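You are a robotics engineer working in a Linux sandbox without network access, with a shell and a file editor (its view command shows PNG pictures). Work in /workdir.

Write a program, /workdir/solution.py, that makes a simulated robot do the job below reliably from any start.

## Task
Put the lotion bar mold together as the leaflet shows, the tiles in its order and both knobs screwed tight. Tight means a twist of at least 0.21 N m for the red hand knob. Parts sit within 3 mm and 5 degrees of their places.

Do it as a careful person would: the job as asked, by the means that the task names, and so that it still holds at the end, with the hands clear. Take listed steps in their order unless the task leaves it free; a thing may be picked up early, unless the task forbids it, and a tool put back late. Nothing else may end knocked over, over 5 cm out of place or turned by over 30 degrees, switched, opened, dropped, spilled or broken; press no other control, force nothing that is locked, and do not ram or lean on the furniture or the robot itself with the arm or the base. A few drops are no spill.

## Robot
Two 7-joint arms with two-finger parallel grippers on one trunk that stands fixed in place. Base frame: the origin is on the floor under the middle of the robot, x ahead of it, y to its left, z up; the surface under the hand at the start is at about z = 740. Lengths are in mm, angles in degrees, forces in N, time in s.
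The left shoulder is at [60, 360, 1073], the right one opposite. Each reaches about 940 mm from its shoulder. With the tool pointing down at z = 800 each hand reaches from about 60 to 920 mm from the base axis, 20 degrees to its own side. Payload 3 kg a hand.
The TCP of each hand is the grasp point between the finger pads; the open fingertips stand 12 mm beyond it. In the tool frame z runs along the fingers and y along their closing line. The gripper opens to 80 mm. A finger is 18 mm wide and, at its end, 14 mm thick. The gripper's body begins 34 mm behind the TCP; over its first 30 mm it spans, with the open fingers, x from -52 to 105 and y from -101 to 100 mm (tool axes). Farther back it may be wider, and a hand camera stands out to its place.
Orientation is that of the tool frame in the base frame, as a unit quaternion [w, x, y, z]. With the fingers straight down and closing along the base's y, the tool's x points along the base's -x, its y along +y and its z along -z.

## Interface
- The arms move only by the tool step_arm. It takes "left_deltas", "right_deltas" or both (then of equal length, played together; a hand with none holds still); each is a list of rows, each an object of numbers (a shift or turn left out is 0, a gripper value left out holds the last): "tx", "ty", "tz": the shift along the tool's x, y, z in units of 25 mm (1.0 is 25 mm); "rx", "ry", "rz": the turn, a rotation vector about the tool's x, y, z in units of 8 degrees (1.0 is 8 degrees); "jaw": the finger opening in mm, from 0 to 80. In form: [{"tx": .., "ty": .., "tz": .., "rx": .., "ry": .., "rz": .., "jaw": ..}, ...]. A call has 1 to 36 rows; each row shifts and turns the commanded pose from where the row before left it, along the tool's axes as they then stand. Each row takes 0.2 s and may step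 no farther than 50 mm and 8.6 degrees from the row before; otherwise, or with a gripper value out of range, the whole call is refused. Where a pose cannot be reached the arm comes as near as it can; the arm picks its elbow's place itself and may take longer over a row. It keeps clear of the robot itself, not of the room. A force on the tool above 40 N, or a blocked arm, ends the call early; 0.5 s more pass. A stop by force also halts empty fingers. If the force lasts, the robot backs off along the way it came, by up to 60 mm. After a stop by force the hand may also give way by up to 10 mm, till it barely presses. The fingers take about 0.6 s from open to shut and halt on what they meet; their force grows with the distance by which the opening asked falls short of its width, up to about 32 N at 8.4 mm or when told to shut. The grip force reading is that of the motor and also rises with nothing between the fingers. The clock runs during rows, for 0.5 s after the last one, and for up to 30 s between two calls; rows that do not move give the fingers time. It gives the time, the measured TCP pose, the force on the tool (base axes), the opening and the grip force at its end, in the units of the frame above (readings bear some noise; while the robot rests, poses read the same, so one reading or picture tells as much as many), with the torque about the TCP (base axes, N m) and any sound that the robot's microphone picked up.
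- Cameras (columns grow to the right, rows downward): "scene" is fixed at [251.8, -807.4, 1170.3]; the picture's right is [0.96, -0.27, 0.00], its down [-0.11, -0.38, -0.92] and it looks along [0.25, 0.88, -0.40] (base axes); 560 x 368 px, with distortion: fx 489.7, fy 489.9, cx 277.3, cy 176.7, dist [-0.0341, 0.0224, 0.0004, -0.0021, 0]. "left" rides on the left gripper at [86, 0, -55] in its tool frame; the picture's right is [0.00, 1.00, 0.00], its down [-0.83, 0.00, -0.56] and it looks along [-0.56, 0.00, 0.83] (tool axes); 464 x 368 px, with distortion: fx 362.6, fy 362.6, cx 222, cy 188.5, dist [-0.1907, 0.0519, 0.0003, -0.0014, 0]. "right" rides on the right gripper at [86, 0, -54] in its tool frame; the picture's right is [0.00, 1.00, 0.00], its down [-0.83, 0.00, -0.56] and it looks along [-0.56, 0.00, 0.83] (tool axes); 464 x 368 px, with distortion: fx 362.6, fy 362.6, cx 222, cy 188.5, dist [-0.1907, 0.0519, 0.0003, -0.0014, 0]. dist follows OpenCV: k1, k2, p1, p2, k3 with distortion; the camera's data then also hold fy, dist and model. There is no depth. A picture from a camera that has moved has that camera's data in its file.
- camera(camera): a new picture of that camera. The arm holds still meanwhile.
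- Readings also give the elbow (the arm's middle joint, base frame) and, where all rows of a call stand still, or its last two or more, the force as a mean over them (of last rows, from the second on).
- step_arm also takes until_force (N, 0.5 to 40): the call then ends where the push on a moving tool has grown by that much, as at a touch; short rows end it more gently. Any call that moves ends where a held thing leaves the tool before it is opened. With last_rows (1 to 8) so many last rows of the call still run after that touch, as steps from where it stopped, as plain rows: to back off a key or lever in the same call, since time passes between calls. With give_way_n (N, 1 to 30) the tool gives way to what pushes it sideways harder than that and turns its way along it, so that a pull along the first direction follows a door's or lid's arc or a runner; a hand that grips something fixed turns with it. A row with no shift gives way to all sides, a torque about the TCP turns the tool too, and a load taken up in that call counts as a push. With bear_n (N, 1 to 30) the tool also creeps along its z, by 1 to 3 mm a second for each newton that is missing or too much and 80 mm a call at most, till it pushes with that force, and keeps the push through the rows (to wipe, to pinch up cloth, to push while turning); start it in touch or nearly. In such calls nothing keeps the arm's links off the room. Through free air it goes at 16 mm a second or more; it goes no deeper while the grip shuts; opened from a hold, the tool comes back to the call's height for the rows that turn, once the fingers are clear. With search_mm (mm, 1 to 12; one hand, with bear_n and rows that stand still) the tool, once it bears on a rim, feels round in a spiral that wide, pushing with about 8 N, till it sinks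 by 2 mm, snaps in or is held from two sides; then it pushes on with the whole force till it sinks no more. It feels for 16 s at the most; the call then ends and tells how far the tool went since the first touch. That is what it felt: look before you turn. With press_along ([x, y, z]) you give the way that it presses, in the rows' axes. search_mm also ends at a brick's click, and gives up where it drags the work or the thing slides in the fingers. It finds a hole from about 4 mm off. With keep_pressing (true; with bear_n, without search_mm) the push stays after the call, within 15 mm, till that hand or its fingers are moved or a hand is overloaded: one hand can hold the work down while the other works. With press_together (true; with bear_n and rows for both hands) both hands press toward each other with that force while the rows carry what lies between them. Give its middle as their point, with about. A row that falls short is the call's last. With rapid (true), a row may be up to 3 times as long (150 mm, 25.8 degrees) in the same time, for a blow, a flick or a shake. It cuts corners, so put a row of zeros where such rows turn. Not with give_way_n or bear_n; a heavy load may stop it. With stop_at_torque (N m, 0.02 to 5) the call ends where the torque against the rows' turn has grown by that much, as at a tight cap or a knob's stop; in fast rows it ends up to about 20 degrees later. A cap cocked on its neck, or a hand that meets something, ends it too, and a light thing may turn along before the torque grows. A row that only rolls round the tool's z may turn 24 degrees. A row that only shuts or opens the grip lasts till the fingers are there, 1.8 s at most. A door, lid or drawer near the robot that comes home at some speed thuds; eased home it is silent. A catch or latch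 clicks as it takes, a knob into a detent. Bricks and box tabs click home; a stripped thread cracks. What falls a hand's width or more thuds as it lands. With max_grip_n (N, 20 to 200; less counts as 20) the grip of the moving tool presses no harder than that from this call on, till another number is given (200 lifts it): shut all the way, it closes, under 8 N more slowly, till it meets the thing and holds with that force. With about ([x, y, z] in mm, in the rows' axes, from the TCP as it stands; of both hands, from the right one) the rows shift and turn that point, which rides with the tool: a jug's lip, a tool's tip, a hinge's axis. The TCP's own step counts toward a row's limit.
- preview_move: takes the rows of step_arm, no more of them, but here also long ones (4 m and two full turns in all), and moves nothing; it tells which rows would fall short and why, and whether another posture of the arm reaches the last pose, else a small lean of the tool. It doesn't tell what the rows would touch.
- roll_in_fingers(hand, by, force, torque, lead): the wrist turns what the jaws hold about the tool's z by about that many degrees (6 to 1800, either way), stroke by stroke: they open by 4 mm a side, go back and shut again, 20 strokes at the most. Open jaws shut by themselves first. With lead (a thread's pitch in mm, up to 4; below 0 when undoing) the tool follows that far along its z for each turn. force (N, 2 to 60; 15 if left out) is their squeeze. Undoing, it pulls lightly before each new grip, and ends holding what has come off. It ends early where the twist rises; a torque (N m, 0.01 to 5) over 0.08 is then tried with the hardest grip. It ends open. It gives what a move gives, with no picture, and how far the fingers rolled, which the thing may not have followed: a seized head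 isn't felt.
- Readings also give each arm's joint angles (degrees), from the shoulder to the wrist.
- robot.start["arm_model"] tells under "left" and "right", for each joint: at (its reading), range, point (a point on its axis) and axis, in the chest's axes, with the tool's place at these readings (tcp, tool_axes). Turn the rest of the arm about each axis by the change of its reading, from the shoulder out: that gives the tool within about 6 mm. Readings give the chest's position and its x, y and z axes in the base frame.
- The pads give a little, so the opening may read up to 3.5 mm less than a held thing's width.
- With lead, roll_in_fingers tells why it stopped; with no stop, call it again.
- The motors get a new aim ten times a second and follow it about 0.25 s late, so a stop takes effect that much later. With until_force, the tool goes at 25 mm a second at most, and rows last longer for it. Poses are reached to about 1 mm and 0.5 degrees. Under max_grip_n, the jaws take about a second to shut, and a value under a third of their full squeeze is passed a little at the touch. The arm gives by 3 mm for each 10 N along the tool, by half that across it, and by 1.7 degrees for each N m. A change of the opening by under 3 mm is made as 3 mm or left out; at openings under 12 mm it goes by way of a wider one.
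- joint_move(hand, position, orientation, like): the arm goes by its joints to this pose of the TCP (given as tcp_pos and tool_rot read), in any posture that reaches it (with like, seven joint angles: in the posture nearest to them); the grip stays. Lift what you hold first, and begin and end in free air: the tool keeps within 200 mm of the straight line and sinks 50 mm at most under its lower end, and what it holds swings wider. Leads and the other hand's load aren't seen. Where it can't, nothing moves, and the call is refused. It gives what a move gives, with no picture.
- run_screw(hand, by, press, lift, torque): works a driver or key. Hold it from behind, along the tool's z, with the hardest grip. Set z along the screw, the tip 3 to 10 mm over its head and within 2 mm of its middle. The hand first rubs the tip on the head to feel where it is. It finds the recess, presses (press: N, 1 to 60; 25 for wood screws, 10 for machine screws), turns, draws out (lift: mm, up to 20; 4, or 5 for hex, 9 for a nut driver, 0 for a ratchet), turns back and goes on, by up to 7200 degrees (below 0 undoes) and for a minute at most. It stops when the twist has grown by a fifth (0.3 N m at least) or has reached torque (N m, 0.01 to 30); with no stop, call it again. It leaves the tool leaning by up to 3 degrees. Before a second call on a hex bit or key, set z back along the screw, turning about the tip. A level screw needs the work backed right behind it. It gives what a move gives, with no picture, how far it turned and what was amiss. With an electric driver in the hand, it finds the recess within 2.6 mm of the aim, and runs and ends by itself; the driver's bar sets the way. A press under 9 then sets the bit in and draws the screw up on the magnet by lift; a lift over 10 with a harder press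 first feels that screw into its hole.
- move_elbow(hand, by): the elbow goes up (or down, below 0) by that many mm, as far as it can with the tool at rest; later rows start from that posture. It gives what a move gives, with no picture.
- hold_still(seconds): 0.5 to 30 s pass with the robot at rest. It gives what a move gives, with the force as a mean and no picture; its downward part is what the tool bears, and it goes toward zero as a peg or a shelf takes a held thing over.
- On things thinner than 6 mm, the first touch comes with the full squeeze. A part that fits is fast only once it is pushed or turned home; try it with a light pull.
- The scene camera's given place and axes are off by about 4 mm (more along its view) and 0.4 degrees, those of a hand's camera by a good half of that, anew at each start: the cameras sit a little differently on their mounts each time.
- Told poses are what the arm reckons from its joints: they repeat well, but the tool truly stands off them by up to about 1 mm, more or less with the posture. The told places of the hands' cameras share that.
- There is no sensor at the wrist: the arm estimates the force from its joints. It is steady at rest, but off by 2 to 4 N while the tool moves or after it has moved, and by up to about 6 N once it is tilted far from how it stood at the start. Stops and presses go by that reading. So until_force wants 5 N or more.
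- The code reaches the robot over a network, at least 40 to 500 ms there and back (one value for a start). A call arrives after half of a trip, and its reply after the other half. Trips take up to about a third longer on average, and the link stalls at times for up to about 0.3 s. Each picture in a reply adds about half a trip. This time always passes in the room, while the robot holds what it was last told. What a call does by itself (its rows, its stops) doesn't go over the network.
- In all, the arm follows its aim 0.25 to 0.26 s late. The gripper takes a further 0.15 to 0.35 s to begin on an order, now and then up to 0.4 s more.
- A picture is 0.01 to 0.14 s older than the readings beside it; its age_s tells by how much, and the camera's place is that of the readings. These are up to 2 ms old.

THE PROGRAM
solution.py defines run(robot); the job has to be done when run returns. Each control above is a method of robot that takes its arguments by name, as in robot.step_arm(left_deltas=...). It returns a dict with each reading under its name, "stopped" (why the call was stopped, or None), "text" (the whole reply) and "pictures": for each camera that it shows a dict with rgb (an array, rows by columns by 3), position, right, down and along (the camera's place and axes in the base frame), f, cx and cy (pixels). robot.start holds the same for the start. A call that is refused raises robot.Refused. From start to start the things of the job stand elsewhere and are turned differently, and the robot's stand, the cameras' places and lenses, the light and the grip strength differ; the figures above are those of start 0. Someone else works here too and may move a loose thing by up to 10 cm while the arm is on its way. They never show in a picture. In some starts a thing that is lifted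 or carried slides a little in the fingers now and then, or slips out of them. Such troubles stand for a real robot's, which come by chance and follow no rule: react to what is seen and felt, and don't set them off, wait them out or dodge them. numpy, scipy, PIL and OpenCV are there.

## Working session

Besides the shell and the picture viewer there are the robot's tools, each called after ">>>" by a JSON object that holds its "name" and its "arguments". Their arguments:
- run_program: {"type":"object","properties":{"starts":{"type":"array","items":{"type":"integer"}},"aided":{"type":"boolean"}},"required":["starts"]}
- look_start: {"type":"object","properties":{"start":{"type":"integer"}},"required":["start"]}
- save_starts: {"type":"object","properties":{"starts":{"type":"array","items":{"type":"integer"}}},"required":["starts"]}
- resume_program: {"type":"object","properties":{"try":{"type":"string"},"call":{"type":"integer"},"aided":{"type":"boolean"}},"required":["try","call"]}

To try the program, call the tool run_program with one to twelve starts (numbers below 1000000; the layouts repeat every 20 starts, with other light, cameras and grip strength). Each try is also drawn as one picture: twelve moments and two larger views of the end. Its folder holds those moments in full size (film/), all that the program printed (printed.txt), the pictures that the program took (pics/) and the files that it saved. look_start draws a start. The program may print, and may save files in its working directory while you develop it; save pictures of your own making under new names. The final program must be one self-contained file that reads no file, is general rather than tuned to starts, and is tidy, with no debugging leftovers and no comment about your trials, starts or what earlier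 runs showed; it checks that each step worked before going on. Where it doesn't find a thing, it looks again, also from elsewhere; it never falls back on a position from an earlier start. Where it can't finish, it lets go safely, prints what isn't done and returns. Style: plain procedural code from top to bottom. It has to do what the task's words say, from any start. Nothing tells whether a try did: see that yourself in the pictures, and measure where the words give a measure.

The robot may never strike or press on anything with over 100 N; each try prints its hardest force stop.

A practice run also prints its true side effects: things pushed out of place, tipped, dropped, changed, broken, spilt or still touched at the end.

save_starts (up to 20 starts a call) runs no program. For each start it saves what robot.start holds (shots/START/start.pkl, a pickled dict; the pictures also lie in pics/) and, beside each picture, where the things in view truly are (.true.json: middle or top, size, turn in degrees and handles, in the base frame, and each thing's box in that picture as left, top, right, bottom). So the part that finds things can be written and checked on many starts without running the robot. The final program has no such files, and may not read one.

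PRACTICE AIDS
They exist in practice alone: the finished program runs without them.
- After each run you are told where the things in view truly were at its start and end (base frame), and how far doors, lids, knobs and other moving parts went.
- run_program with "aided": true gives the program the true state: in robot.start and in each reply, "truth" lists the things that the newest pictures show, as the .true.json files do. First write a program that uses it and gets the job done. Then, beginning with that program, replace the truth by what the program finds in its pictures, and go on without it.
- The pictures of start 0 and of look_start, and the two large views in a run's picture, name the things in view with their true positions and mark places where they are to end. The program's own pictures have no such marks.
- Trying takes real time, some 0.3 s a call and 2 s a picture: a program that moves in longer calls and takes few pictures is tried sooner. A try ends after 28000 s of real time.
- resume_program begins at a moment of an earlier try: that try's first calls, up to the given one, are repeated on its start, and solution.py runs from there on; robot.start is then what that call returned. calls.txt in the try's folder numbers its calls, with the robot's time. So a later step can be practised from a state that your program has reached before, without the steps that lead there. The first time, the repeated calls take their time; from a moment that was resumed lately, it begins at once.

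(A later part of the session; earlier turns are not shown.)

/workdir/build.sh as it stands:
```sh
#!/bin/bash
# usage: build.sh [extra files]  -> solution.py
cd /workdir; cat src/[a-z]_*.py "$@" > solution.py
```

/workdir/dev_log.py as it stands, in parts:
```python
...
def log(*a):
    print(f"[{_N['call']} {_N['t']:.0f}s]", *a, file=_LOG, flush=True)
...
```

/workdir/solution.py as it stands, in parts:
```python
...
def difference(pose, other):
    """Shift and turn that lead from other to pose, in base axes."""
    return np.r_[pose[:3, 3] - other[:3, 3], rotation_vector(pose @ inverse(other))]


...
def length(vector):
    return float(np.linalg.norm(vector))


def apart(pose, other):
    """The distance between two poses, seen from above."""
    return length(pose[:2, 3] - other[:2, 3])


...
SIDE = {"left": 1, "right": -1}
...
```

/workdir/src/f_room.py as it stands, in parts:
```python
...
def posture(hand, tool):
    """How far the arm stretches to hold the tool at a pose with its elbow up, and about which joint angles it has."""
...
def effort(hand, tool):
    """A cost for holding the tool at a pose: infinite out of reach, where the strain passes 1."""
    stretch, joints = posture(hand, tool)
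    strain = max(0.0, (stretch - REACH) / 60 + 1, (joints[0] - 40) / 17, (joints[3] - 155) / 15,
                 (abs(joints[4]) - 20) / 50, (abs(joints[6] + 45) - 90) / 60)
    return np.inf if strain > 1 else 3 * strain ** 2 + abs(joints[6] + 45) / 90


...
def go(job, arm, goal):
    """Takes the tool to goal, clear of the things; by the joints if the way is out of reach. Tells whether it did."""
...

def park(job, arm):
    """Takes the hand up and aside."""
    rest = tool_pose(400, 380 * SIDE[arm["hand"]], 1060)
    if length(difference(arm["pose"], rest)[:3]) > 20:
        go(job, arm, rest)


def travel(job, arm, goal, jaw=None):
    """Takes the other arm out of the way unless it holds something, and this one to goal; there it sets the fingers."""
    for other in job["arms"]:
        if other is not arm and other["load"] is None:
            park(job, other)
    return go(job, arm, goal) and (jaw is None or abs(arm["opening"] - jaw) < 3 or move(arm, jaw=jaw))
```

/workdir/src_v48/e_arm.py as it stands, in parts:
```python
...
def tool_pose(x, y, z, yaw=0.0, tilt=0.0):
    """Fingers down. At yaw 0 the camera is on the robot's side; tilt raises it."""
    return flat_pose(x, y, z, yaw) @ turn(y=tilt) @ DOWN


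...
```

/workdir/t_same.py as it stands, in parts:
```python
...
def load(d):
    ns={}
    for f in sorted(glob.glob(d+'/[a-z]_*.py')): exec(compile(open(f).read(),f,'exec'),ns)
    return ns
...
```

View /workdir/runs/050_start1052/film.png

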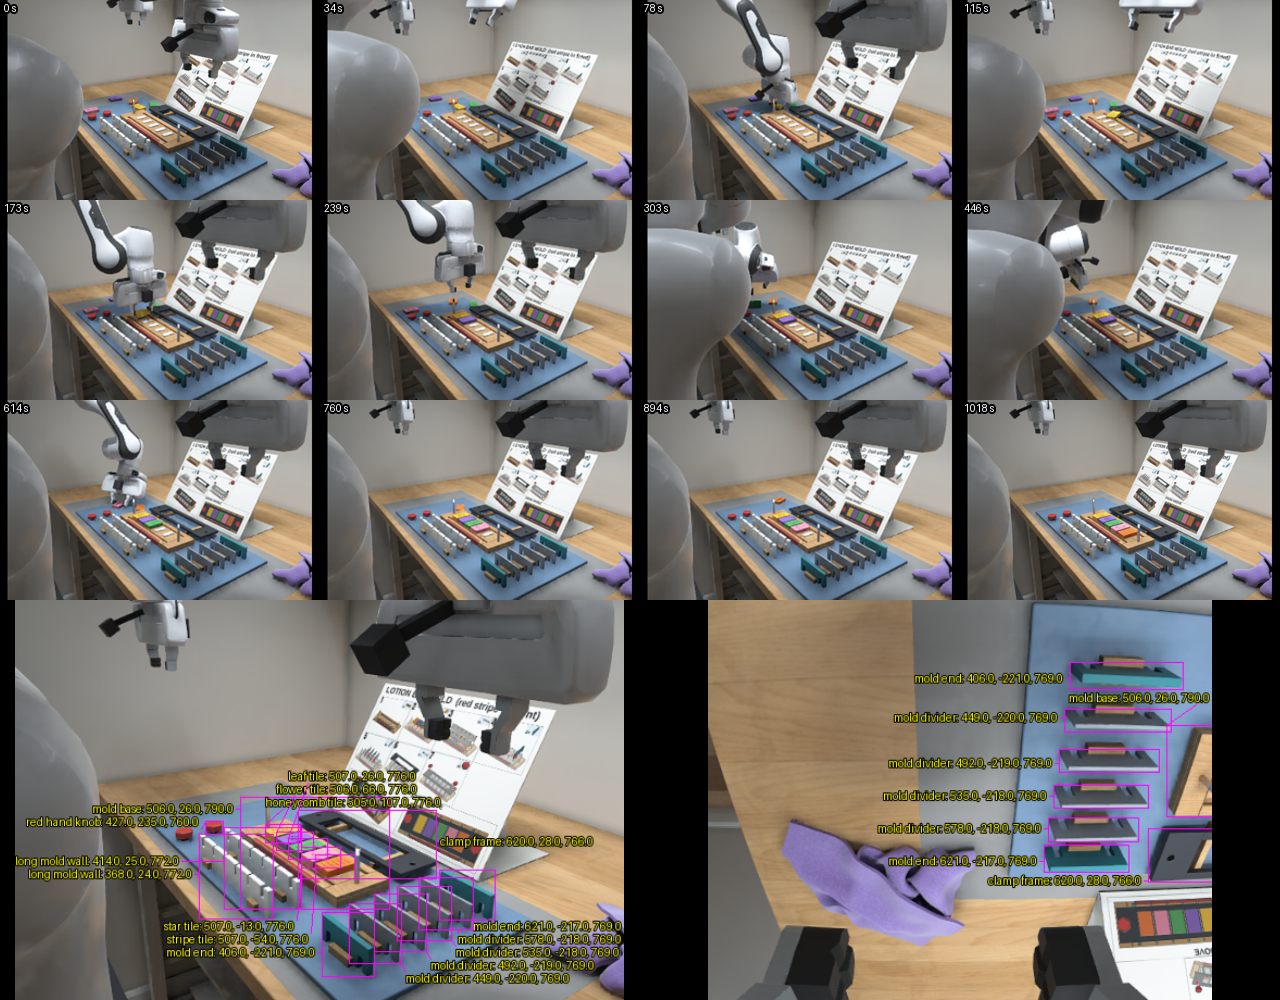

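```bash
cd /workdir && python - <<'E'
import pickle,glob
s=pickle.load(open(sorted(glob.glob('shots/*/start.pkl'))[0],'rb'))
for h in ('left','right'):
    m=s['arm_model'][h]; print(h,m['range'])
E
cat > t_park.py <<'E'
from dv import *
for p in [tool_pose(400,380,1060),tool_pose(400,380,1200),tool_pose(420,380,1260),tool_pose(480,400,1300,0,-30),tool_pose(480,400,1300,0,30),tool_pose(550,400,1350,0,-60)]:
    s,q=posture('left',p); print(p[:3,3],p[:3,2].round(2),round(s),q.round(),effort('left',p))
E
python t_park.py; sed -n 352,385p runs/050_start1052/log.txt | cut -c1-900
```

```text
left [[-164.0, 164.0], [-99.0, 99.0], [-164.0, 164.0], [6.0, 174.0], [-164.0, 164.0], [-33.0, 179.0], [-209.0, 119.0]]
right [[-164.0, 164.0], [-99.0, 99.0], [-164.0, 164.0], [6.0, 174.0], [-164.0, 164.0], [-33.0, 179.0], [-209.0, 119.0]]
[ 400.  380. 1060.] [ 0.  0. -1.] 318 [ -3. -37.   0. 155.   0.  62.  -3.] 0.46336584584470386
[ 400.  380. 1200.] [ 0.  0. -1.] 419 [ -3. -40.   0. 136.   0.  83.  -3.] 0.46259488151744677
[ 420.  380. 1260.] [ 0.  0. -1.] 479 [ -3. -34.   0. 124.   0.  91.  -3.] 0.4646685542237309
[ 480.  400. 1300.] [ 0.5   0.   -0.87] 437 [ -6. -41.   0. 133.   5.  58. -10.] 0.3934003849879932
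[ 480.  400. 1300.] [-0.5   0.   -0.87] 636 [ -4.  -1.   0.  83.  -3. 128.  -5.] 0.4438175375689866
[ 550.  400. 1350.] [ 0.87  0.   -0.5 ] 412 [ -1. -37.   0. 138.  22.  19. -23.] 0.24556239546496103
[200 335s]   REPLY step_arm {}  | right hand out of reach, approached as far as the arm can: row 20 (row 20: the arm would meet the other arm; short by 1.0 mm and 5.0 degrees)
[200 335s]  move r [510.3 305.7 790.2] miss [ -5.82  -2.27  67.91   4.11  34.34 -27.64] F [-2.3  0.4 -0.2] w 53.7 elb [ 274. -142. 1187.] q [  39   56   25   74  -37   40 -100] {} NOT
[201 336s]   REPLY step_arm {}  | right hand out of reach, approached as far as the arm can: row 1 (row 1: the arm would meet the other arm; short by 30.0 mm and 0.0 degrees)
[201 336s]  move r [504.5 303.5 960. ] miss [  0.6    0.   -97.66   0.11  -0.     0.01] F [-1.6  0.6 -0.6] w 53.7 elb [ 274. -143. 1189.] q [  39   56   25   74  -37   41 -100] {'rest': 0} NOT
[202 336s] EVENT REFUSED joint_move it_found_no_way_there;_nothing_moved
[202 336s]  swing r [510.3 305.7 960. ] miss [ -5.22  -2.27 -97.66   4.21  34.37 -27.6 ] q [  39   56   25   74  -37   41 -100]
[203 339s]  move r [510.3 305.7 790.2] miss [-0.32 -0.47  0.51  0.08 -0.15 -0.16] F [-0.8  1.   0.6] w 53.7 elb [ 239. -101. 1161.] q [ 56  60  -2  76 -79  16 -82] {} 
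[204 339s]  look 59
[204 339s]    fit tile [59] [ 0.    0.05  0.05  0.   -0.    0.  ] 1.0
[204 339s]    fit tile [59] [ 0.    0.07  0.03  0.   -0.    0.01] 1.0
[204 339s]    fit tile [59] [ 0.   -0.63  0.36 -0.   -0.    0.01] 0.52
[204 339s]    fit tile [59] [-0.   -0.19  0.08 -0.05 -0.    0.  ] 0.52
[205 341s]  move r [510.3 305.7 769.2] miss [ 0.08 -0.47  2.24  0.25 -0.21 -0.23] F [-0.7 -1.5  6.6] w 53.7 elb [ 240.  -97. 1146.] q [ 56  62  -3  73 -80  15 -80] {'pace': 4, 'until_force': 7} 
[206 343s]  move r [510.3 305.5 770.3] miss [-0.26 -0.23 -1.28 -0.36  0.14 -0.03] F [0.  0.2 1.2] w 65.8 elb [ 241.  -98. 1144.] q [ 56  63  -3  73 -80  16 -81] {'jaw': 66.0, 'rest': 2} 
[207 344s]  move r [488.9 293.2 794.6] miss [-0.49 -0.1  -0.85 -0.18  0.07 -0.01] F [0.4 1.2 0.8] w 65.8 elb [ 227. -101. 1183.] q [ 58  56  -4  82 -83  15 -76] {'pace': 12} 
[207 344s] SET_DOWN  right 54 <[0. 0. 0.] h0.0 l52.5> -> None (18.7s)
[208 346s]  move r [488.6 293.1 960. ] miss [  4.05  -3.65 -11.06  -1.64  -1.76  -0.08] F [  3.3   0.  -21.2] w 65.8 elb [ 211. -150. 1272.] q [ 53  38   3  92 -70  23 -96] {'rest': 0} NOT
[209 347s]   REPLY joint_move {'hand': 'right', 'position': [400.6379379744451, -379.3795045053454, 1059.3585621121513], 'orientation': [6.123233995736766e-17, 0.0, 1.0, 0.0], 'like': [-3.366460663429801, -37.18031304497344, 0.0, 155.24046273005246, 5.504288697157965e-16, 62.00881570948638, -3.366460663429791]} stopped (right hand): the force on the tool passed its limit at 45 N (the readings are from after the stop); the commanded pose is now the measured one | 
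[209 347s]  swing r [ 400. -380. 1060.] miss [ 102.86  650.58  -98.96   63.99   10.96 -144.41] q [ 55  35   1  94 -72  26 -88]
[210 353s]  move r [ 400. -380. 1060.] miss [-0.74  1.48  3.94 -0.46 -0.11  0.23] F [-0.4  1.9 -0.6] w 65.8 elb [ -63. -465. 1357.] q [ 27 -42 -27 154 -20  66  14] {} 
[211 355s]  swing l [492.9 325.2 960. ] miss [ 0.5  -0.38 -0.08  0.17 -0.19 -0.03] q [  5 -10  -1 148   0  42 -40]
[212 357s]  move l [492.9 325.2 871.2] miss [-0.7   0.12  0.67 -0.32  0.13  0.23] F [0.1 0.7 0.5] w 80.1 elb [ 159.  352. 1384.] q [  5   3  -1 150   1  27 -41] {} 
[213 357s]  look 60
[214 360s]  move l [525.3 329.4 871.2] miss [-0.96  0.15 -0.03 -0.13  0.45  0.  ] F [-3.7 -0.5  0.8] w 80.1 elb [ 182.  355. 1376.] q [   0    7    4  144   -1   29 -116] {} 
[215 360s]  look 61
[215 360s]    fit tile [60, 61] [-0.69  0.08  0.93  0.02  0.31  0.69] 1.0
[215 360s]    fit tile [60, 61] [-0.69  0.08  0.93  0.02  0.31  0.69] 1.0
[215 360s]    fit tile [60, 61] [-0.49 -0.4   0.42 -1.94  0.28  0.47] 0.65
[215 360s]    fit tile [60, 61] [-0.41  0.43 -1.1   0.3   5.81 -0.6 ] 0.69
[215 360s]    fit tile [60, 61] [ 0.23  0.22 -0.87 -0.63  0.32  0.43] 0.61
[215 360s]    fit tile [60, 61] [-0.67  0.42 -1.16 -0.14  1.59 -1.93] 0.41
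[215 360s]    fit tile [60, 61] [ 1.8  -1.61  0.67  0.46 -0.95  2.45] 0.2
[215 360s]    fit tile [60, 61] [-0.56 -1.86  1.1   1.8  -1.88 -3.5 ] 0.19
[215 360s]    fit recess [60, 61] [ 0.11  0.17  0.14  0.   -0.    0.01] 0.99
```

```bash
cd /workdir && python - <<'E'
p='src/f_room.py'; s=open(p).read()
old='''def park(job, arm):
    """Takes the hand up and aside."""
    rest = tool_pose(400, 380 * SIDE[arm["hand"]], 1060)
    if length(difference(arm["pose"], rest)[:3]) > 20:
        go(job, arm, rest)
'''
new='''def park(job, arm, overhead_pass=False):
    """Takes the hand up and aside; higher if the other arm is to reach in under it."""
    rest = tool_pose(400, 380 * SIDE[arm["hand"]], 1300 if overhead_pass else 1060)
    if apart(arm["pose"], rest) > 20 or arm["pose"][2, 3] < rest[2, 3] - 20:
        go(job, arm, rest)
'''.replace('overhead_pass','higher')
assert old in s; s=s.replace(old,new)
old='''            park(job, other)
'''
new='''            park(job, other, higher=goal[1, 3] * SIDE[other["hand"]] > 130)
'''
assert old in s; s=s.replace(old,new); open(p,'w').write(s)
E
grep -n "park(" src/*.py; ./build.sh && python lint.py; ./build.sh dev_log.py x_tiles.py
python - <<'E'
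import re,glob
# how often does a hand work beyond 130 on the other side in normal logged runs
n=0
for f in sorted(glob.glob('/workdir/runs/047_*/log.txt')):
    c={'l':0,'r':0}
    for l in open(f):
        m=re.search(r' move ([lr]) \[\s*(-?[\d.]+)\s+(-?[\d.]+)',l)
        if m and float(m[3])*(1 if m[1]=='r' else -1)>130: c[m[1]]+=1
    print(f.split('/')[-2],c)
E
```

```text
src/f_room.py:128:def park(job, arm, higher=False):
src/f_room.py:139:            park(job, other, higher=goal[1, 3] * SIDE[other["hand"]] > 130)
src/i_job.py:191:    park(job, then["arm"])
src/i_job.py:399:        park(job, arm)
no docstring: ['shift', 'inverse', 'apply', 'rotation_vector', 'flat_pose', 'length', 'rectangle', 'uprights', 'circle', 'base_shape', 'wall_shape', 'frame_shape', 'knob_shape', 'in_picture', 'stepped', 'take_reading', 'look', 'hand_points', 'seated', 'loose', 'cheapest', 'open_steps', 'run']
1969 lines
047_start116 {'l': 0, 'r': 6}
047_start117 {'l': 7, 'r': 0}
047_start118 {'l': 0, 'r': 0}
047_start119 {'l': 9, 'r': 3}
047_start120 {'l': 15, 'r': 6}
047_start121 {'l': 0, 'r': 0}
047_start122 {'l': 18, 'r': 0}
047_start123 {'l': 0, 'r': 7}
047_start124 {'l': 0, 'r': 6}
047_start125 {'l': 0, 'r': 7}
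047_start126 {'l': 9, 'r': 0}
047_start131 {'l': 11, 'r': 0}
```

>>> {"name": "run_program", "arguments": {"starts": [1052,1048,1059,1046,1053,1050], "aided": true}}

```text
start 1052: the program ran to its end; ended at 1178 s after 614 calls; force stops 0; side effects: none; picture: runs/051_start1052/film.png
truly, at the start (base frame, mm): mold base middle [506.0, 26.0, 790.0], turned -89.0 degrees; honeycomb tile middle [567.0, 236.0, 756.0], turned -172.0 degrees; flower tile middle [544.0, 415.0, 746.0], turned -94.0 degrees; leaf tile middle [635.0, 231.0, 756.0], turned -26.0 degrees; star tile middle [391.0, 309.0, 756.0], turned -89.0 degrees; stripe tile middle [583.0, 313.0, 756.0], turned 146.0 degrees; long mold wall middle [368.0, 24.0, 772.0], turned -89.0 degrees; long mold wall middle [414.0, 24.0, 772.0], turned -89.0 degrees; mold end middle [621.0, -217.0, 769.0], turned 1.0 degrees; mold divider middle [578.0, -218.0, 769.0], turned 1.0 degrees; mold divider middle [535.0, -218.0, 769.0], turned 1.0 degrees; mold divider middle [492.0, -219.0, 769.0], turned 1.0 degrees; mold divider middle [449.0, -220.0, 769.0], turned 1.0 degrees; mold end middle [406.0, -221.0, 769.0], turned 1.0 degrees; clamp frame middle [620.0, 28.0, 766.0], turned -89.0 degrees; red hand knob middle [427.0, 235.0, 760.0], turned -89.0 degrees
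truly, at the end (base frame, mm): mold base middle [506.0, 26.0, 790.0], turned -89.0 degrees; honeycomb tile middle [505.0, 106.0, 776.0], turned 91.0 degrees; flower tile middle [506.0, 66.0, 776.0], turned -89.0 degrees; leaf tile middle [506.0, 26.0, 776.0], turned 91.0 degrees; star tile middle [507.0, -14.0, 776.0], turned -89.0 degrees; stripe tile middle [508.0, -54.0, 776.0], turned 91.0 degrees; long mold wall middle [368.0, 24.0, 772.0], turned -89.0 degrees; long mold wall middle [414.0, 25.0, 772.0], turned -89.0 degrees; mold end middle [621.0, -217.0, 769.0], turned 1.0 degrees; mold divider middle [578.0, -218.0, 769.0], turned 1.0 degrees; mold divider middle [535.0, -218.0, 769.0], turned 1.0 degrees; mold divider middle [492.0, -219.0, 769.0], turned 1.0 degrees; mold divider middle [449.0, -220.0, 769.0], turned 1.0 degrees; mold end middle [406.0, -221.0, 769.0], turned 1.0 degrees; clamp frame middle [620.0, 28.0, 766.0], turned -89.0 degrees; red hand knob middle [427.0, 235.0, 760.0], turned -89.0 degrees
The mold is put together and both knobs are tight.

start 1048: the program ran to its end; ended at 896 s after 480 calls; force stops 0; side effects: none; picture: runs/051_start1048/film.png
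truly, at the start (base frame, mm): mold base middle [511.0, 90.0, 790.0], turned -90.0 degrees; honeycomb tile middle [487.0, 309.0, 756.0], turned -70.0 degrees; flower tile middle [641.0, 431.0, 753.0], turned 111.0 degrees; leaf tile middle [570.0, 315.0, 756.0], turned -13.0 degrees; star tile middle [402.0, 414.0, 756.0], turned 40.0 degrees; stripe tile middle [522.0, 478.0, 746.0], turned -68.0 degrees; long mold wall middle [373.0, 90.0, 772.0], turned -90.0 degrees; long mold wall middle [419.0, 90.0, 772.0], turned -90.0 degrees; mold end middle [621.0, -155.0, 769.0], turned 0.0 degrees; mold divider middle [578.0, -155.0, 769.0], turned 0.0 degrees; mold divider middle [535.0, -155.0, 769.0], turned 0.0 degrees; mold divider middle [492.0, -155.0, 769.0], turned 0.0 degrees; mold divider middle [449.0, -155.0, 769.0], turned 0.0 degrees; mold end middle [406.0, -155.0, 769.0], turned 0.0 degrees; clamp frame middle [625.0, 90.0, 766.0], turned -90.0 degrees; red hand knob middle [405.0, 265.0, 760.0], turned 162.0 degrees
truly, at the end (base frame, mm): mold base middle [511.0, 90.0, 790.0], turned -90.0 degrees; honeycomb tile middle [511.0, 170.0, 776.0], turned -90.0 degrees; flower tile middle [511.0, 130.0, 776.0], turned 90.0 degrees; leaf tile middle [511.0, 90.0, 776.0], turned -90.0 degrees; star tile middle [511.0, 50.0, 776.0], turned -90.0 degrees; stripe tile middle [511.0, 10.0, 776.0], turned -90.0 degrees; long mold wall middle [373.0, 90.0, 772.0], turned -90.0 degrees; long mold wall middle [419.0, 90.0, 772.0], turned -90.0 degrees; mold end middle [621.0, -155.0, 769.0], turned 0.0 degrees; mold divider middle [578.0, -155.0, 769.0], turned 0.0 degrees; mold divider middle [535.0, -155.0, 769.0], turned 0.0 degrees; mold divider middle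 [492.0, -155.0, 769.0], turned 0.0 degrees; mold divider middle [449.0, -155.0, 769.0], turned 0.0 degrees; mold end middle [406.0, -155.0, 769.0], turned 0.0 degrees; clamp frame middle [625.0, 90.0, 766.0], turned -90.0 degrees; red hand knob middle [405.0, 265.0, 760.0], turned 162.0 degrees
The mold is put together and both knobs are tight.

start 1059: the program ran to its end; ended at 1096 s after 535 calls; force stops 0; side effects: none; picture: runs/051_start1059/film.png
truly, at the start (base frame, mm): mold base middle [569.0, -41.0, 790.0], turned -91.0 degrees; honeycomb tile middle [565.0, 198.0, 756.0], turned 138.0 degrees; flower tile middle [679.0, 360.0, 746.0], turned 1.0 degrees; leaf tile middle [652.0, 145.0, 756.0], turned 179.0 degrees; star tile middle [560.0, 273.0, 756.0], turned -11.0 degrees; stripe tile middle [503.0, 365.0, 746.0], turned 86.0 degrees; long mold wall middle [431.0, -40.0, 772.0], turned -91.0 degrees; long mold wall middle [477.0, -40.0, 772.0], turned -91.0 degrees; mold end middle [676.0, -288.0, 769.0], turned -1.0 degrees; mold divider middle [633.0, -287.0, 769.0], turned -1.0 degrees; mold divider middle [590.0, -287.0, 769.0], turned -1.0 degrees; mold divider middle [547.0, -286.0, 769.0], turned -1.0 degrees; mold divider middle [504.0, -286.0, 769.0], turned -1.0 degrees; mold end middle [461.0, -285.0, 769.0], turned -1.0 degrees; clamp frame middle [683.0, -43.0, 766.0], turned -91.0 degrees; red hand knob middle [496.0, 170.0, 760.0], turned -91.0 degrees
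truly, at the end (base frame, mm): mold base middle [569.0, -41.0, 790.0], turned -91.0 degrees; honeycomb tile middle [570.0, 39.0, 776.0], turned -91.0 degrees; flower tile middle [570.0, -1.0, 776.0], turned -91.0 degrees; leaf tile middle [569.0, -42.0, 776.0], turned 89.0 degrees; star tile middle [568.0, -82.0, 776.0], turned -90.0 degrees; stripe tile middle [568.0, -122.0, 776.0], turned 89.0 degrees; long mold wall middle [431.0, -40.0, 772.0], turned -91.0 degrees; long mold wall middle [477.0, -40.0, 772.0], turned -91.0 degrees; mold end middle [676.0, -288.0, 769.0], turned -1.0 degrees; mold divider middle [633.0, -287.0, 769.0], turned -1.0 degrees; mold divider middle [590.0, -287.0, 769.0], turned -1.0 degrees; mold divider middle [547.0, -286.0, 769.0], turned -1.0 degrees; mold divider middle [504.0, -286.0, 769.0], turned -1.0 degrees; mold end middle [461.0, -285.0, 769.0], turned -1.0 degrees; clamp frame middle [683.0, -43.0, 766.0], turned -91.0 degrees; red hand knob middle [496.0, 170.0, 760.0], turned -91.0 degrees
The mold is put together and both knobs are tight.

start 1046: the program ran to its end; ended at 1005 s after 604 calls; force stops 0; side effects: none; picture: runs/051_start1046/film.png
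truly, at the start (base frame, mm): mold base middle [602.0, -41.0, 790.0], turned 88.0 degrees; honeycomb tile middle [629.0, 183.0, 756.0], turned -114.0 degrees; flower tile middle [667.0, 310.0, 756.0], turned -179.0 degrees; leaf tile middle [705.0, 200.0, 756.0], turned -90.0 degrees; stripe tile middle [611.0, 303.0, 756.0], turned -166.0 degrees; long mold wall middle [476.0, -9.0, 772.0], turned -90.0 degrees; long mold wall middle [522.0, -9.0, 772.0], turned -90.0 degrees; mold end middle [724.0, -255.0, 769.0], turned 0.0 degrees; mold divider middle [681.0, -255.0, 769.0], turned 0.0 degrees; mold divider middle [638.0, -255.0, 769.0], turned 0.0 degrees; mold divider middle [595.0, -254.0, 769.0], turned 0.0 degrees; mold divider middle [552.0, -254.0, 769.0], turned 0.0 degrees; mold end middle [509.0, -254.0, 769.0], turned 0.0 degrees; clamp frame middle [728.0, -10.0, 766.0], turned -90.0 degrees; red hand knob middle [529.0, 155.0, 760.0], turned 92.0 degrees; red hand knob middle [445.0, 257.0, 754.0], turned 57.0 degrees
truly, at the end (base frame, mm): mold base middle [602.0, -42.0, 790.0], turned 88.0 degrees; honeycomb tile middle [599.0, -122.0, 776.0], turned -92.0 degrees; flower tile middle [601.0, -82.0, 776.0], turned 88.0 degrees; leaf tile middle [602.0, -42.0, 776.0], turned -92.0 degrees; star tile middle [603.0, -2.0, 776.0], turned -91.0 degrees; stripe tile middle [605.0, 38.0, 776.0], turned -93.0 degrees; long mold wall middle [476.0, -9.0, 772.0], turned -90.0 degrees; long mold wall middle [522.0, -9.0, 772.0], turned -90.0 degrees; mold end middle [724.0, -255.0, 769.0], turned 0.0 degrees; mold divider middle [681.0, -255.0, 769.0], turned 0.0 degrees; mold divider middle [638.0, -255.0, 769.0], turned 0.0 degrees; mold divider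 middle [595.0, -254.0, 769.0], turned 0.0 degrees; mold divider middle [552.0, -254.0, 769.0], turned 0.0 degrees; mold end middle [509.0, -254.0, 769.0], turned 0.0 degrees; clamp frame middle [728.0, -10.0, 766.0], turned -90.0 degrees; red hand knob middle [529.0, 155.0, 760.0], turned 92.0 degrees
The mold is put together and both knobs are tight.

start 1053: the program ran to its end; ended at 1200 s after 566 calls; force stops 0; side effects: none; picture: runs/051_start1053/film.png
truly, at the start (base frame, mm): mold base middle [503.0, -13.0, 790.0], turned -90.0 degrees; honeycomb tile middle [529.0, 193.0, 756.0], turned -4.0 degrees; flower tile middle [401.0, 274.0, 756.0], turned 68.0 degrees; leaf tile middle [620.0, 196.0, 756.0], turned 176.0 degrees; star tile middle [376.0, 389.0, 746.0], turned 64.0 degrees; stripe tile middle [507.0, 308.0, 756.0], turned 26.0 degrees; long mold wall middle [365.0, -12.0, 772.0], turned -90.0 degrees; long mold wall middle [411.0, -12.0, 772.0], turned -90.0 degrees; mold end middle [612.0, -258.0, 769.0], turned 0.0 degrees; mold divider middle [569.0, -258.0, 769.0], turned 0.0 degrees; mold divider middle [526.0, -258.0, 769.0], turned 0.0 degrees; mold divider middle [483.0, -258.0, 769.0], turned 0.0 degrees; mold divider middle [440.0, -257.0, 769.0], turned 0.0 degrees; mold end middle [397.0, -257.0, 769.0], turned 0.0 degrees; clamp frame middle [617.0, -14.0, 766.0], turned -90.0 degrees; red hand knob middle [430.0, 198.0, 760.0], turned -90.0 degrees
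truly, at the end (base frame, mm): mold base middle [505.0, -13.0, 790.0], turned -90.0 degrees; honeycomb tile middle [506.0, 67.0, 776.0], turned 90.0 degrees; flower tile middle [505.0, 27.0, 776.0], turned 89.0 degrees; leaf tile middle [505.0, -12.0, 776.0], turned 89.0 degrees; star tile middle [504.0, -53.0, 776.0], turned 89.0 degrees; stripe tile middle [504.0, -93.0, 776.0], turned -91.0 degrees; long mold wall middle [365.0, -12.0, 772.0], turned -90.0 degrees; long mold wall middle [411.0, -12.0, 772.0], turned -90.0 degrees; mold end middle [612.0, -258.0, 769.0], turned 0.0 degrees; mold divider middle [569.0, -258.0, 769.0], turned 0.0 degrees; mold divider middle [526.0, -258.0, 769.0], turned 0.0 degrees; mold divider middle [483.0, -258.0, 769.0], turned 0.0 degrees; mold divider middle [440.0, -257.0, 769.0], turned 0.0 degrees; mold end middle [397.0, -257.0, 769.0], turned 0.0 degrees; clamp frame middle [617.0, -14.0, 766.0], turned -90.0 degrees; red hand knob middle [430.0, 198.0, 760.0], turned -90.0 degrees
The mold is put together and both knobs are tight.

start 1050: the program ran to its end; ended at 1046 s after 575 calls; force stops 0; side effects: none; picture: runs/051_start1050/film.png
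truly, at the start (base frame, mm): mold base middle [564.0, -16.0, 790.0], turned -88.0 degrees; honeycomb tile middle [569.0, 197.0, 756.0], turned 136.0 degrees; flower tile middle [560.0, 283.0, 756.0], turned 27.0 degrees; leaf tile middle [646.0, 197.0, 756.0], turned -88.0 degrees; star tile middle [629.0, 383.0, 746.0], turned 105.0 degrees; stripe tile middle [488.0, 313.0, 756.0], turned -169.0 degrees; long mold wall middle [426.0, -22.0, 772.0], turned -88.0 degrees; long mold wall middle [472.0, -20.0, 772.0], turned -88.0 degrees; mold end middle [684.0, -256.0, 769.0], turned 2.0 degrees; mold divider middle [641.0, -258.0, 769.0], turned 2.0 degrees; mold divider middle [598.0, -260.0, 769.0], turned 2.0 degrees; mold divider middle [555.0, -262.0, 769.0], turned 2.0 degrees; mold divider middle [512.0, -263.0, 769.0], turned 2.0 degrees; mold end middle [469.0, -265.0, 769.0], turned 2.0 degrees; clamp frame middle [678.0, -11.0, 766.0], turned -88.0 degrees; red hand knob middle [481.0, 191.0, 760.0], turned -88.0 degrees
truly, at the end (base frame, mm): mold base middle [564.0, -16.0, 790.0], turned -88.0 degrees; honeycomb tile middle [562.0, 64.0, 776.0], turned -87.0 degrees; flower tile middle [563.0, 24.0, 776.0], turned -88.0 degrees; leaf tile middle [565.0, -16.0, 776.0], turned 92.0 degrees; star tile middle [566.0, -56.0, 776.0], turned 92.0 degrees; stripe tile middle [567.0, -96.0, 776.0], turned 92.0 degrees; long mold wall middle [426.0, -22.0, 772.0], turned -88.0 degrees; long mold wall middle [472.0, -20.0, 772.0], turned -88.0 degrees; mold end middle [684.0, -256.0, 769.0], turned 2.0 degrees; mold divider middle [641.0, -258.0, 769.0], turned 2.0 degrees; mold divider middle [598.0, -260.0, 769.0], turned 2.0 degrees; mold divider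 middle [555.0, -262.0, 769.0], turned 2.0 degrees; mold divider middle [512.0, -263.0, 769.0], turned 2.0 degrees; mold end middle [470.0, -265.0, 769.0], turned 2.0 degrees; clamp frame middle [678.0, -11.0, 766.0], turned -88.0 degrees; red hand knob middle [481.0, 191.0, 760.0], turned -88.0 degrees
The mold is put together and both knobs are tight.
```

```bash
cd /workdir && grep -c "other arm\|REFUSED" runs/051_*/log.txt; grep -h "other arm\|REFUSED\|blocked\|stretch" runs/051_*/log.txt | cut -c1-260; echo; grep -h " swing .*1300" runs/051_*/log.txt | cut -c1-160 | head -12; ./build.sh && python lint.py && md5sum solution.py && rm -rf src_v52 && cp -r src src_v52 && cp solution.py solution_v52.py
```

```text
runs/051_start1046/log.txt:0
runs/051_start1048/log.txt:0
runs/051_start1050/log.txt:0
runs/051_start1052/log.txt:0
runs/051_start1053/log.txt:2
runs/051_start1059/log.txt:0
[59 93s]   REPLY step_arm {}  | left hand out of reach, approached as far as the arm can: row 4 (row 4: the arm is stretched; short by 5.0 mm and 7.0 degrees)
[105 187s]   REPLY step_arm {}  | left hand out of reach, approached as far as the arm can: row 4 (row 4: the arm is stretched; short by 4.0 mm and 7.0 degrees)
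[288 509s]   REPLY step_arm {}  | left hand out of reach, approached as far as the arm can: row 4 (row 4: the arm is stretched; short by 4.0 mm and 7.0 degrees)
[309 550s]   REPLY step_arm {}  | left hand out of reach, approached as far as the arm can: row 5 (row 5: the arm is stretched; short by 3.0 mm and 7.0 degrees)
[355 626s]   REPLY step_arm {}  | left hand out of reach, approached as far as the arm can: row 7 (row 7: the arm is stretched; short by 1.0 mm and 4.0 degrees)
[61 105s]   REPLY step_arm {}  | left hand out of reach, approached as far as the arm can: row 7 (row 7: the arm is stretched; short by 4.0 mm and 6.0 degrees)
[134 258s]   REPLY step_arm {}  | right hand out of reach, approached as far as the arm can: row 5 (row 5: the arm is stretched; short by 17.0 mm and 2.0 degrees)
[136 260s] EVENT REFUSED joint_move it_found_no_way_there;_nothing_moved
[137 262s]   REPLY step_arm {}  | right hand out of reach, approached as far as the arm can: row 1 (row 1: the arm is stretched; short by 38.0 mm and 3.0 degrees)
[374 800s]   REPLY step_arm {}  | right hand out of reach, approached as far as the arm can: row 12 (row 12: the arm is stretched; short by 2.0 mm and 7.0 degrees)
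[376 802s] EVENT REFUSED joint_move it_found_no_way_there;_nothing_moved
[377 804s]   REPLY step_arm {}  | right hand out of reach, approached as far as the arm can: row 1 (row 1: the arm is stretched; short by 9.0 mm and 7.0 degrees)
[128 277s]   REPLY step_arm {}  | left hand out of reach, approached as far as the arm can: row 10 (row 10: the arm is stretched; short by 3.0 mm and 7.0 degrees)
[286 596s]   REPLY step_arm {}  | left hand out of reach, approached as far as the arm can: row 10 (row 10: the arm is stretched; short by 3.0 mm and 7.0 degrees)

[68 113s]  swing l [ 400.  380. 1300.] miss [-0.11  0.19  0.03 -0.11 -0.23 -0.23] q [ -3 -36   0 119   0  97  -4]
[114 207s]  swing l [ 400.  380. 1300.] miss [-0.11  0.09 -0.07  0.11 -0.23  0.23] q [ -4 -36   0 119   0  97  -3]
[181 329s]  swing l [ 400.  380. 1300.] miss [-0.51  0.09  0.33  0.   -0.23  0.  ] q [ -4 -36   0 119   0  97  -3]
[196 358s]  swing l [ 400.  380. 1300.] miss [-0.01 -0.01 -0.27 -0.    0.11  0.23] q [ -3 -36   0 119   0  97  -3]
[393 724s]  swing l [ 400.  380. 1300.] miss [-0.21 -0.3   0.08 -0.23  0.   -0.  ] q [ -4 -36   0 118   0  97  -4]
[70 126s]  swing l [ 400.  380. 1300.] miss [-0.25 -0.16  0.31 -0.23 -0.23  0.11] q [ -4 -36   0 119   0  97  -3]
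[67 114s]  swing l [ 400.  380. 1300.] miss [-0.25 -0.11  0.32  0.   -0.34 -0.11] q [ -4 -36   0 119   0  97  -4]
[110 210s]  swing l [ 400.  380. 1300.] miss [ 0.15  0.19  0.32  0.11 -0.23  0.11] q [ -3 -36   0 119   0  97  -3]
[293 529s]  swing l [ 400.  380. 1300.] miss [ 0.05 -0.31 -0.18 -0.11 -0.34 -0.11] q [ -3 -36   0 119   0  97  -3]
[336 630s]  swing l [ 400.  380. 1300.] miss [ 0.15 -0.31 -0.38 -0.23 -0.11 -0.  ] q [ -3 -36   0 119   0  97  -3]
[405 767s]  swing l [ 400.  380. 1300.] miss [ 0.25  0.19 -0.38 -0.11 -0.11  0.23] q [ -3 -36   0 119   0  97  -3]
[449 855s]  swing l [ 400.  380. 1300.] miss [ 0.45 -0.31 -0.28 -0.23 -0.11 -0.11] q [ -4 -36   0 118   0  97  -4]
no docstring: ['shift', 'inverse', 'apply', 'rotation_vector', 'flat_pose', 'length', 'rectangle', 'uprights', 'circle', 'base_shape', 'wall_shape', 'frame_shape', 'knob_shape', 'in_picture', 'stepped', 'take_reading', 'look', 'hand_points', 'seated', 'loose', 'cheapest', 'open_steps', 'run']
1969 lines
91943e25899e9f874f04b0523d8779b7  solution.py
```

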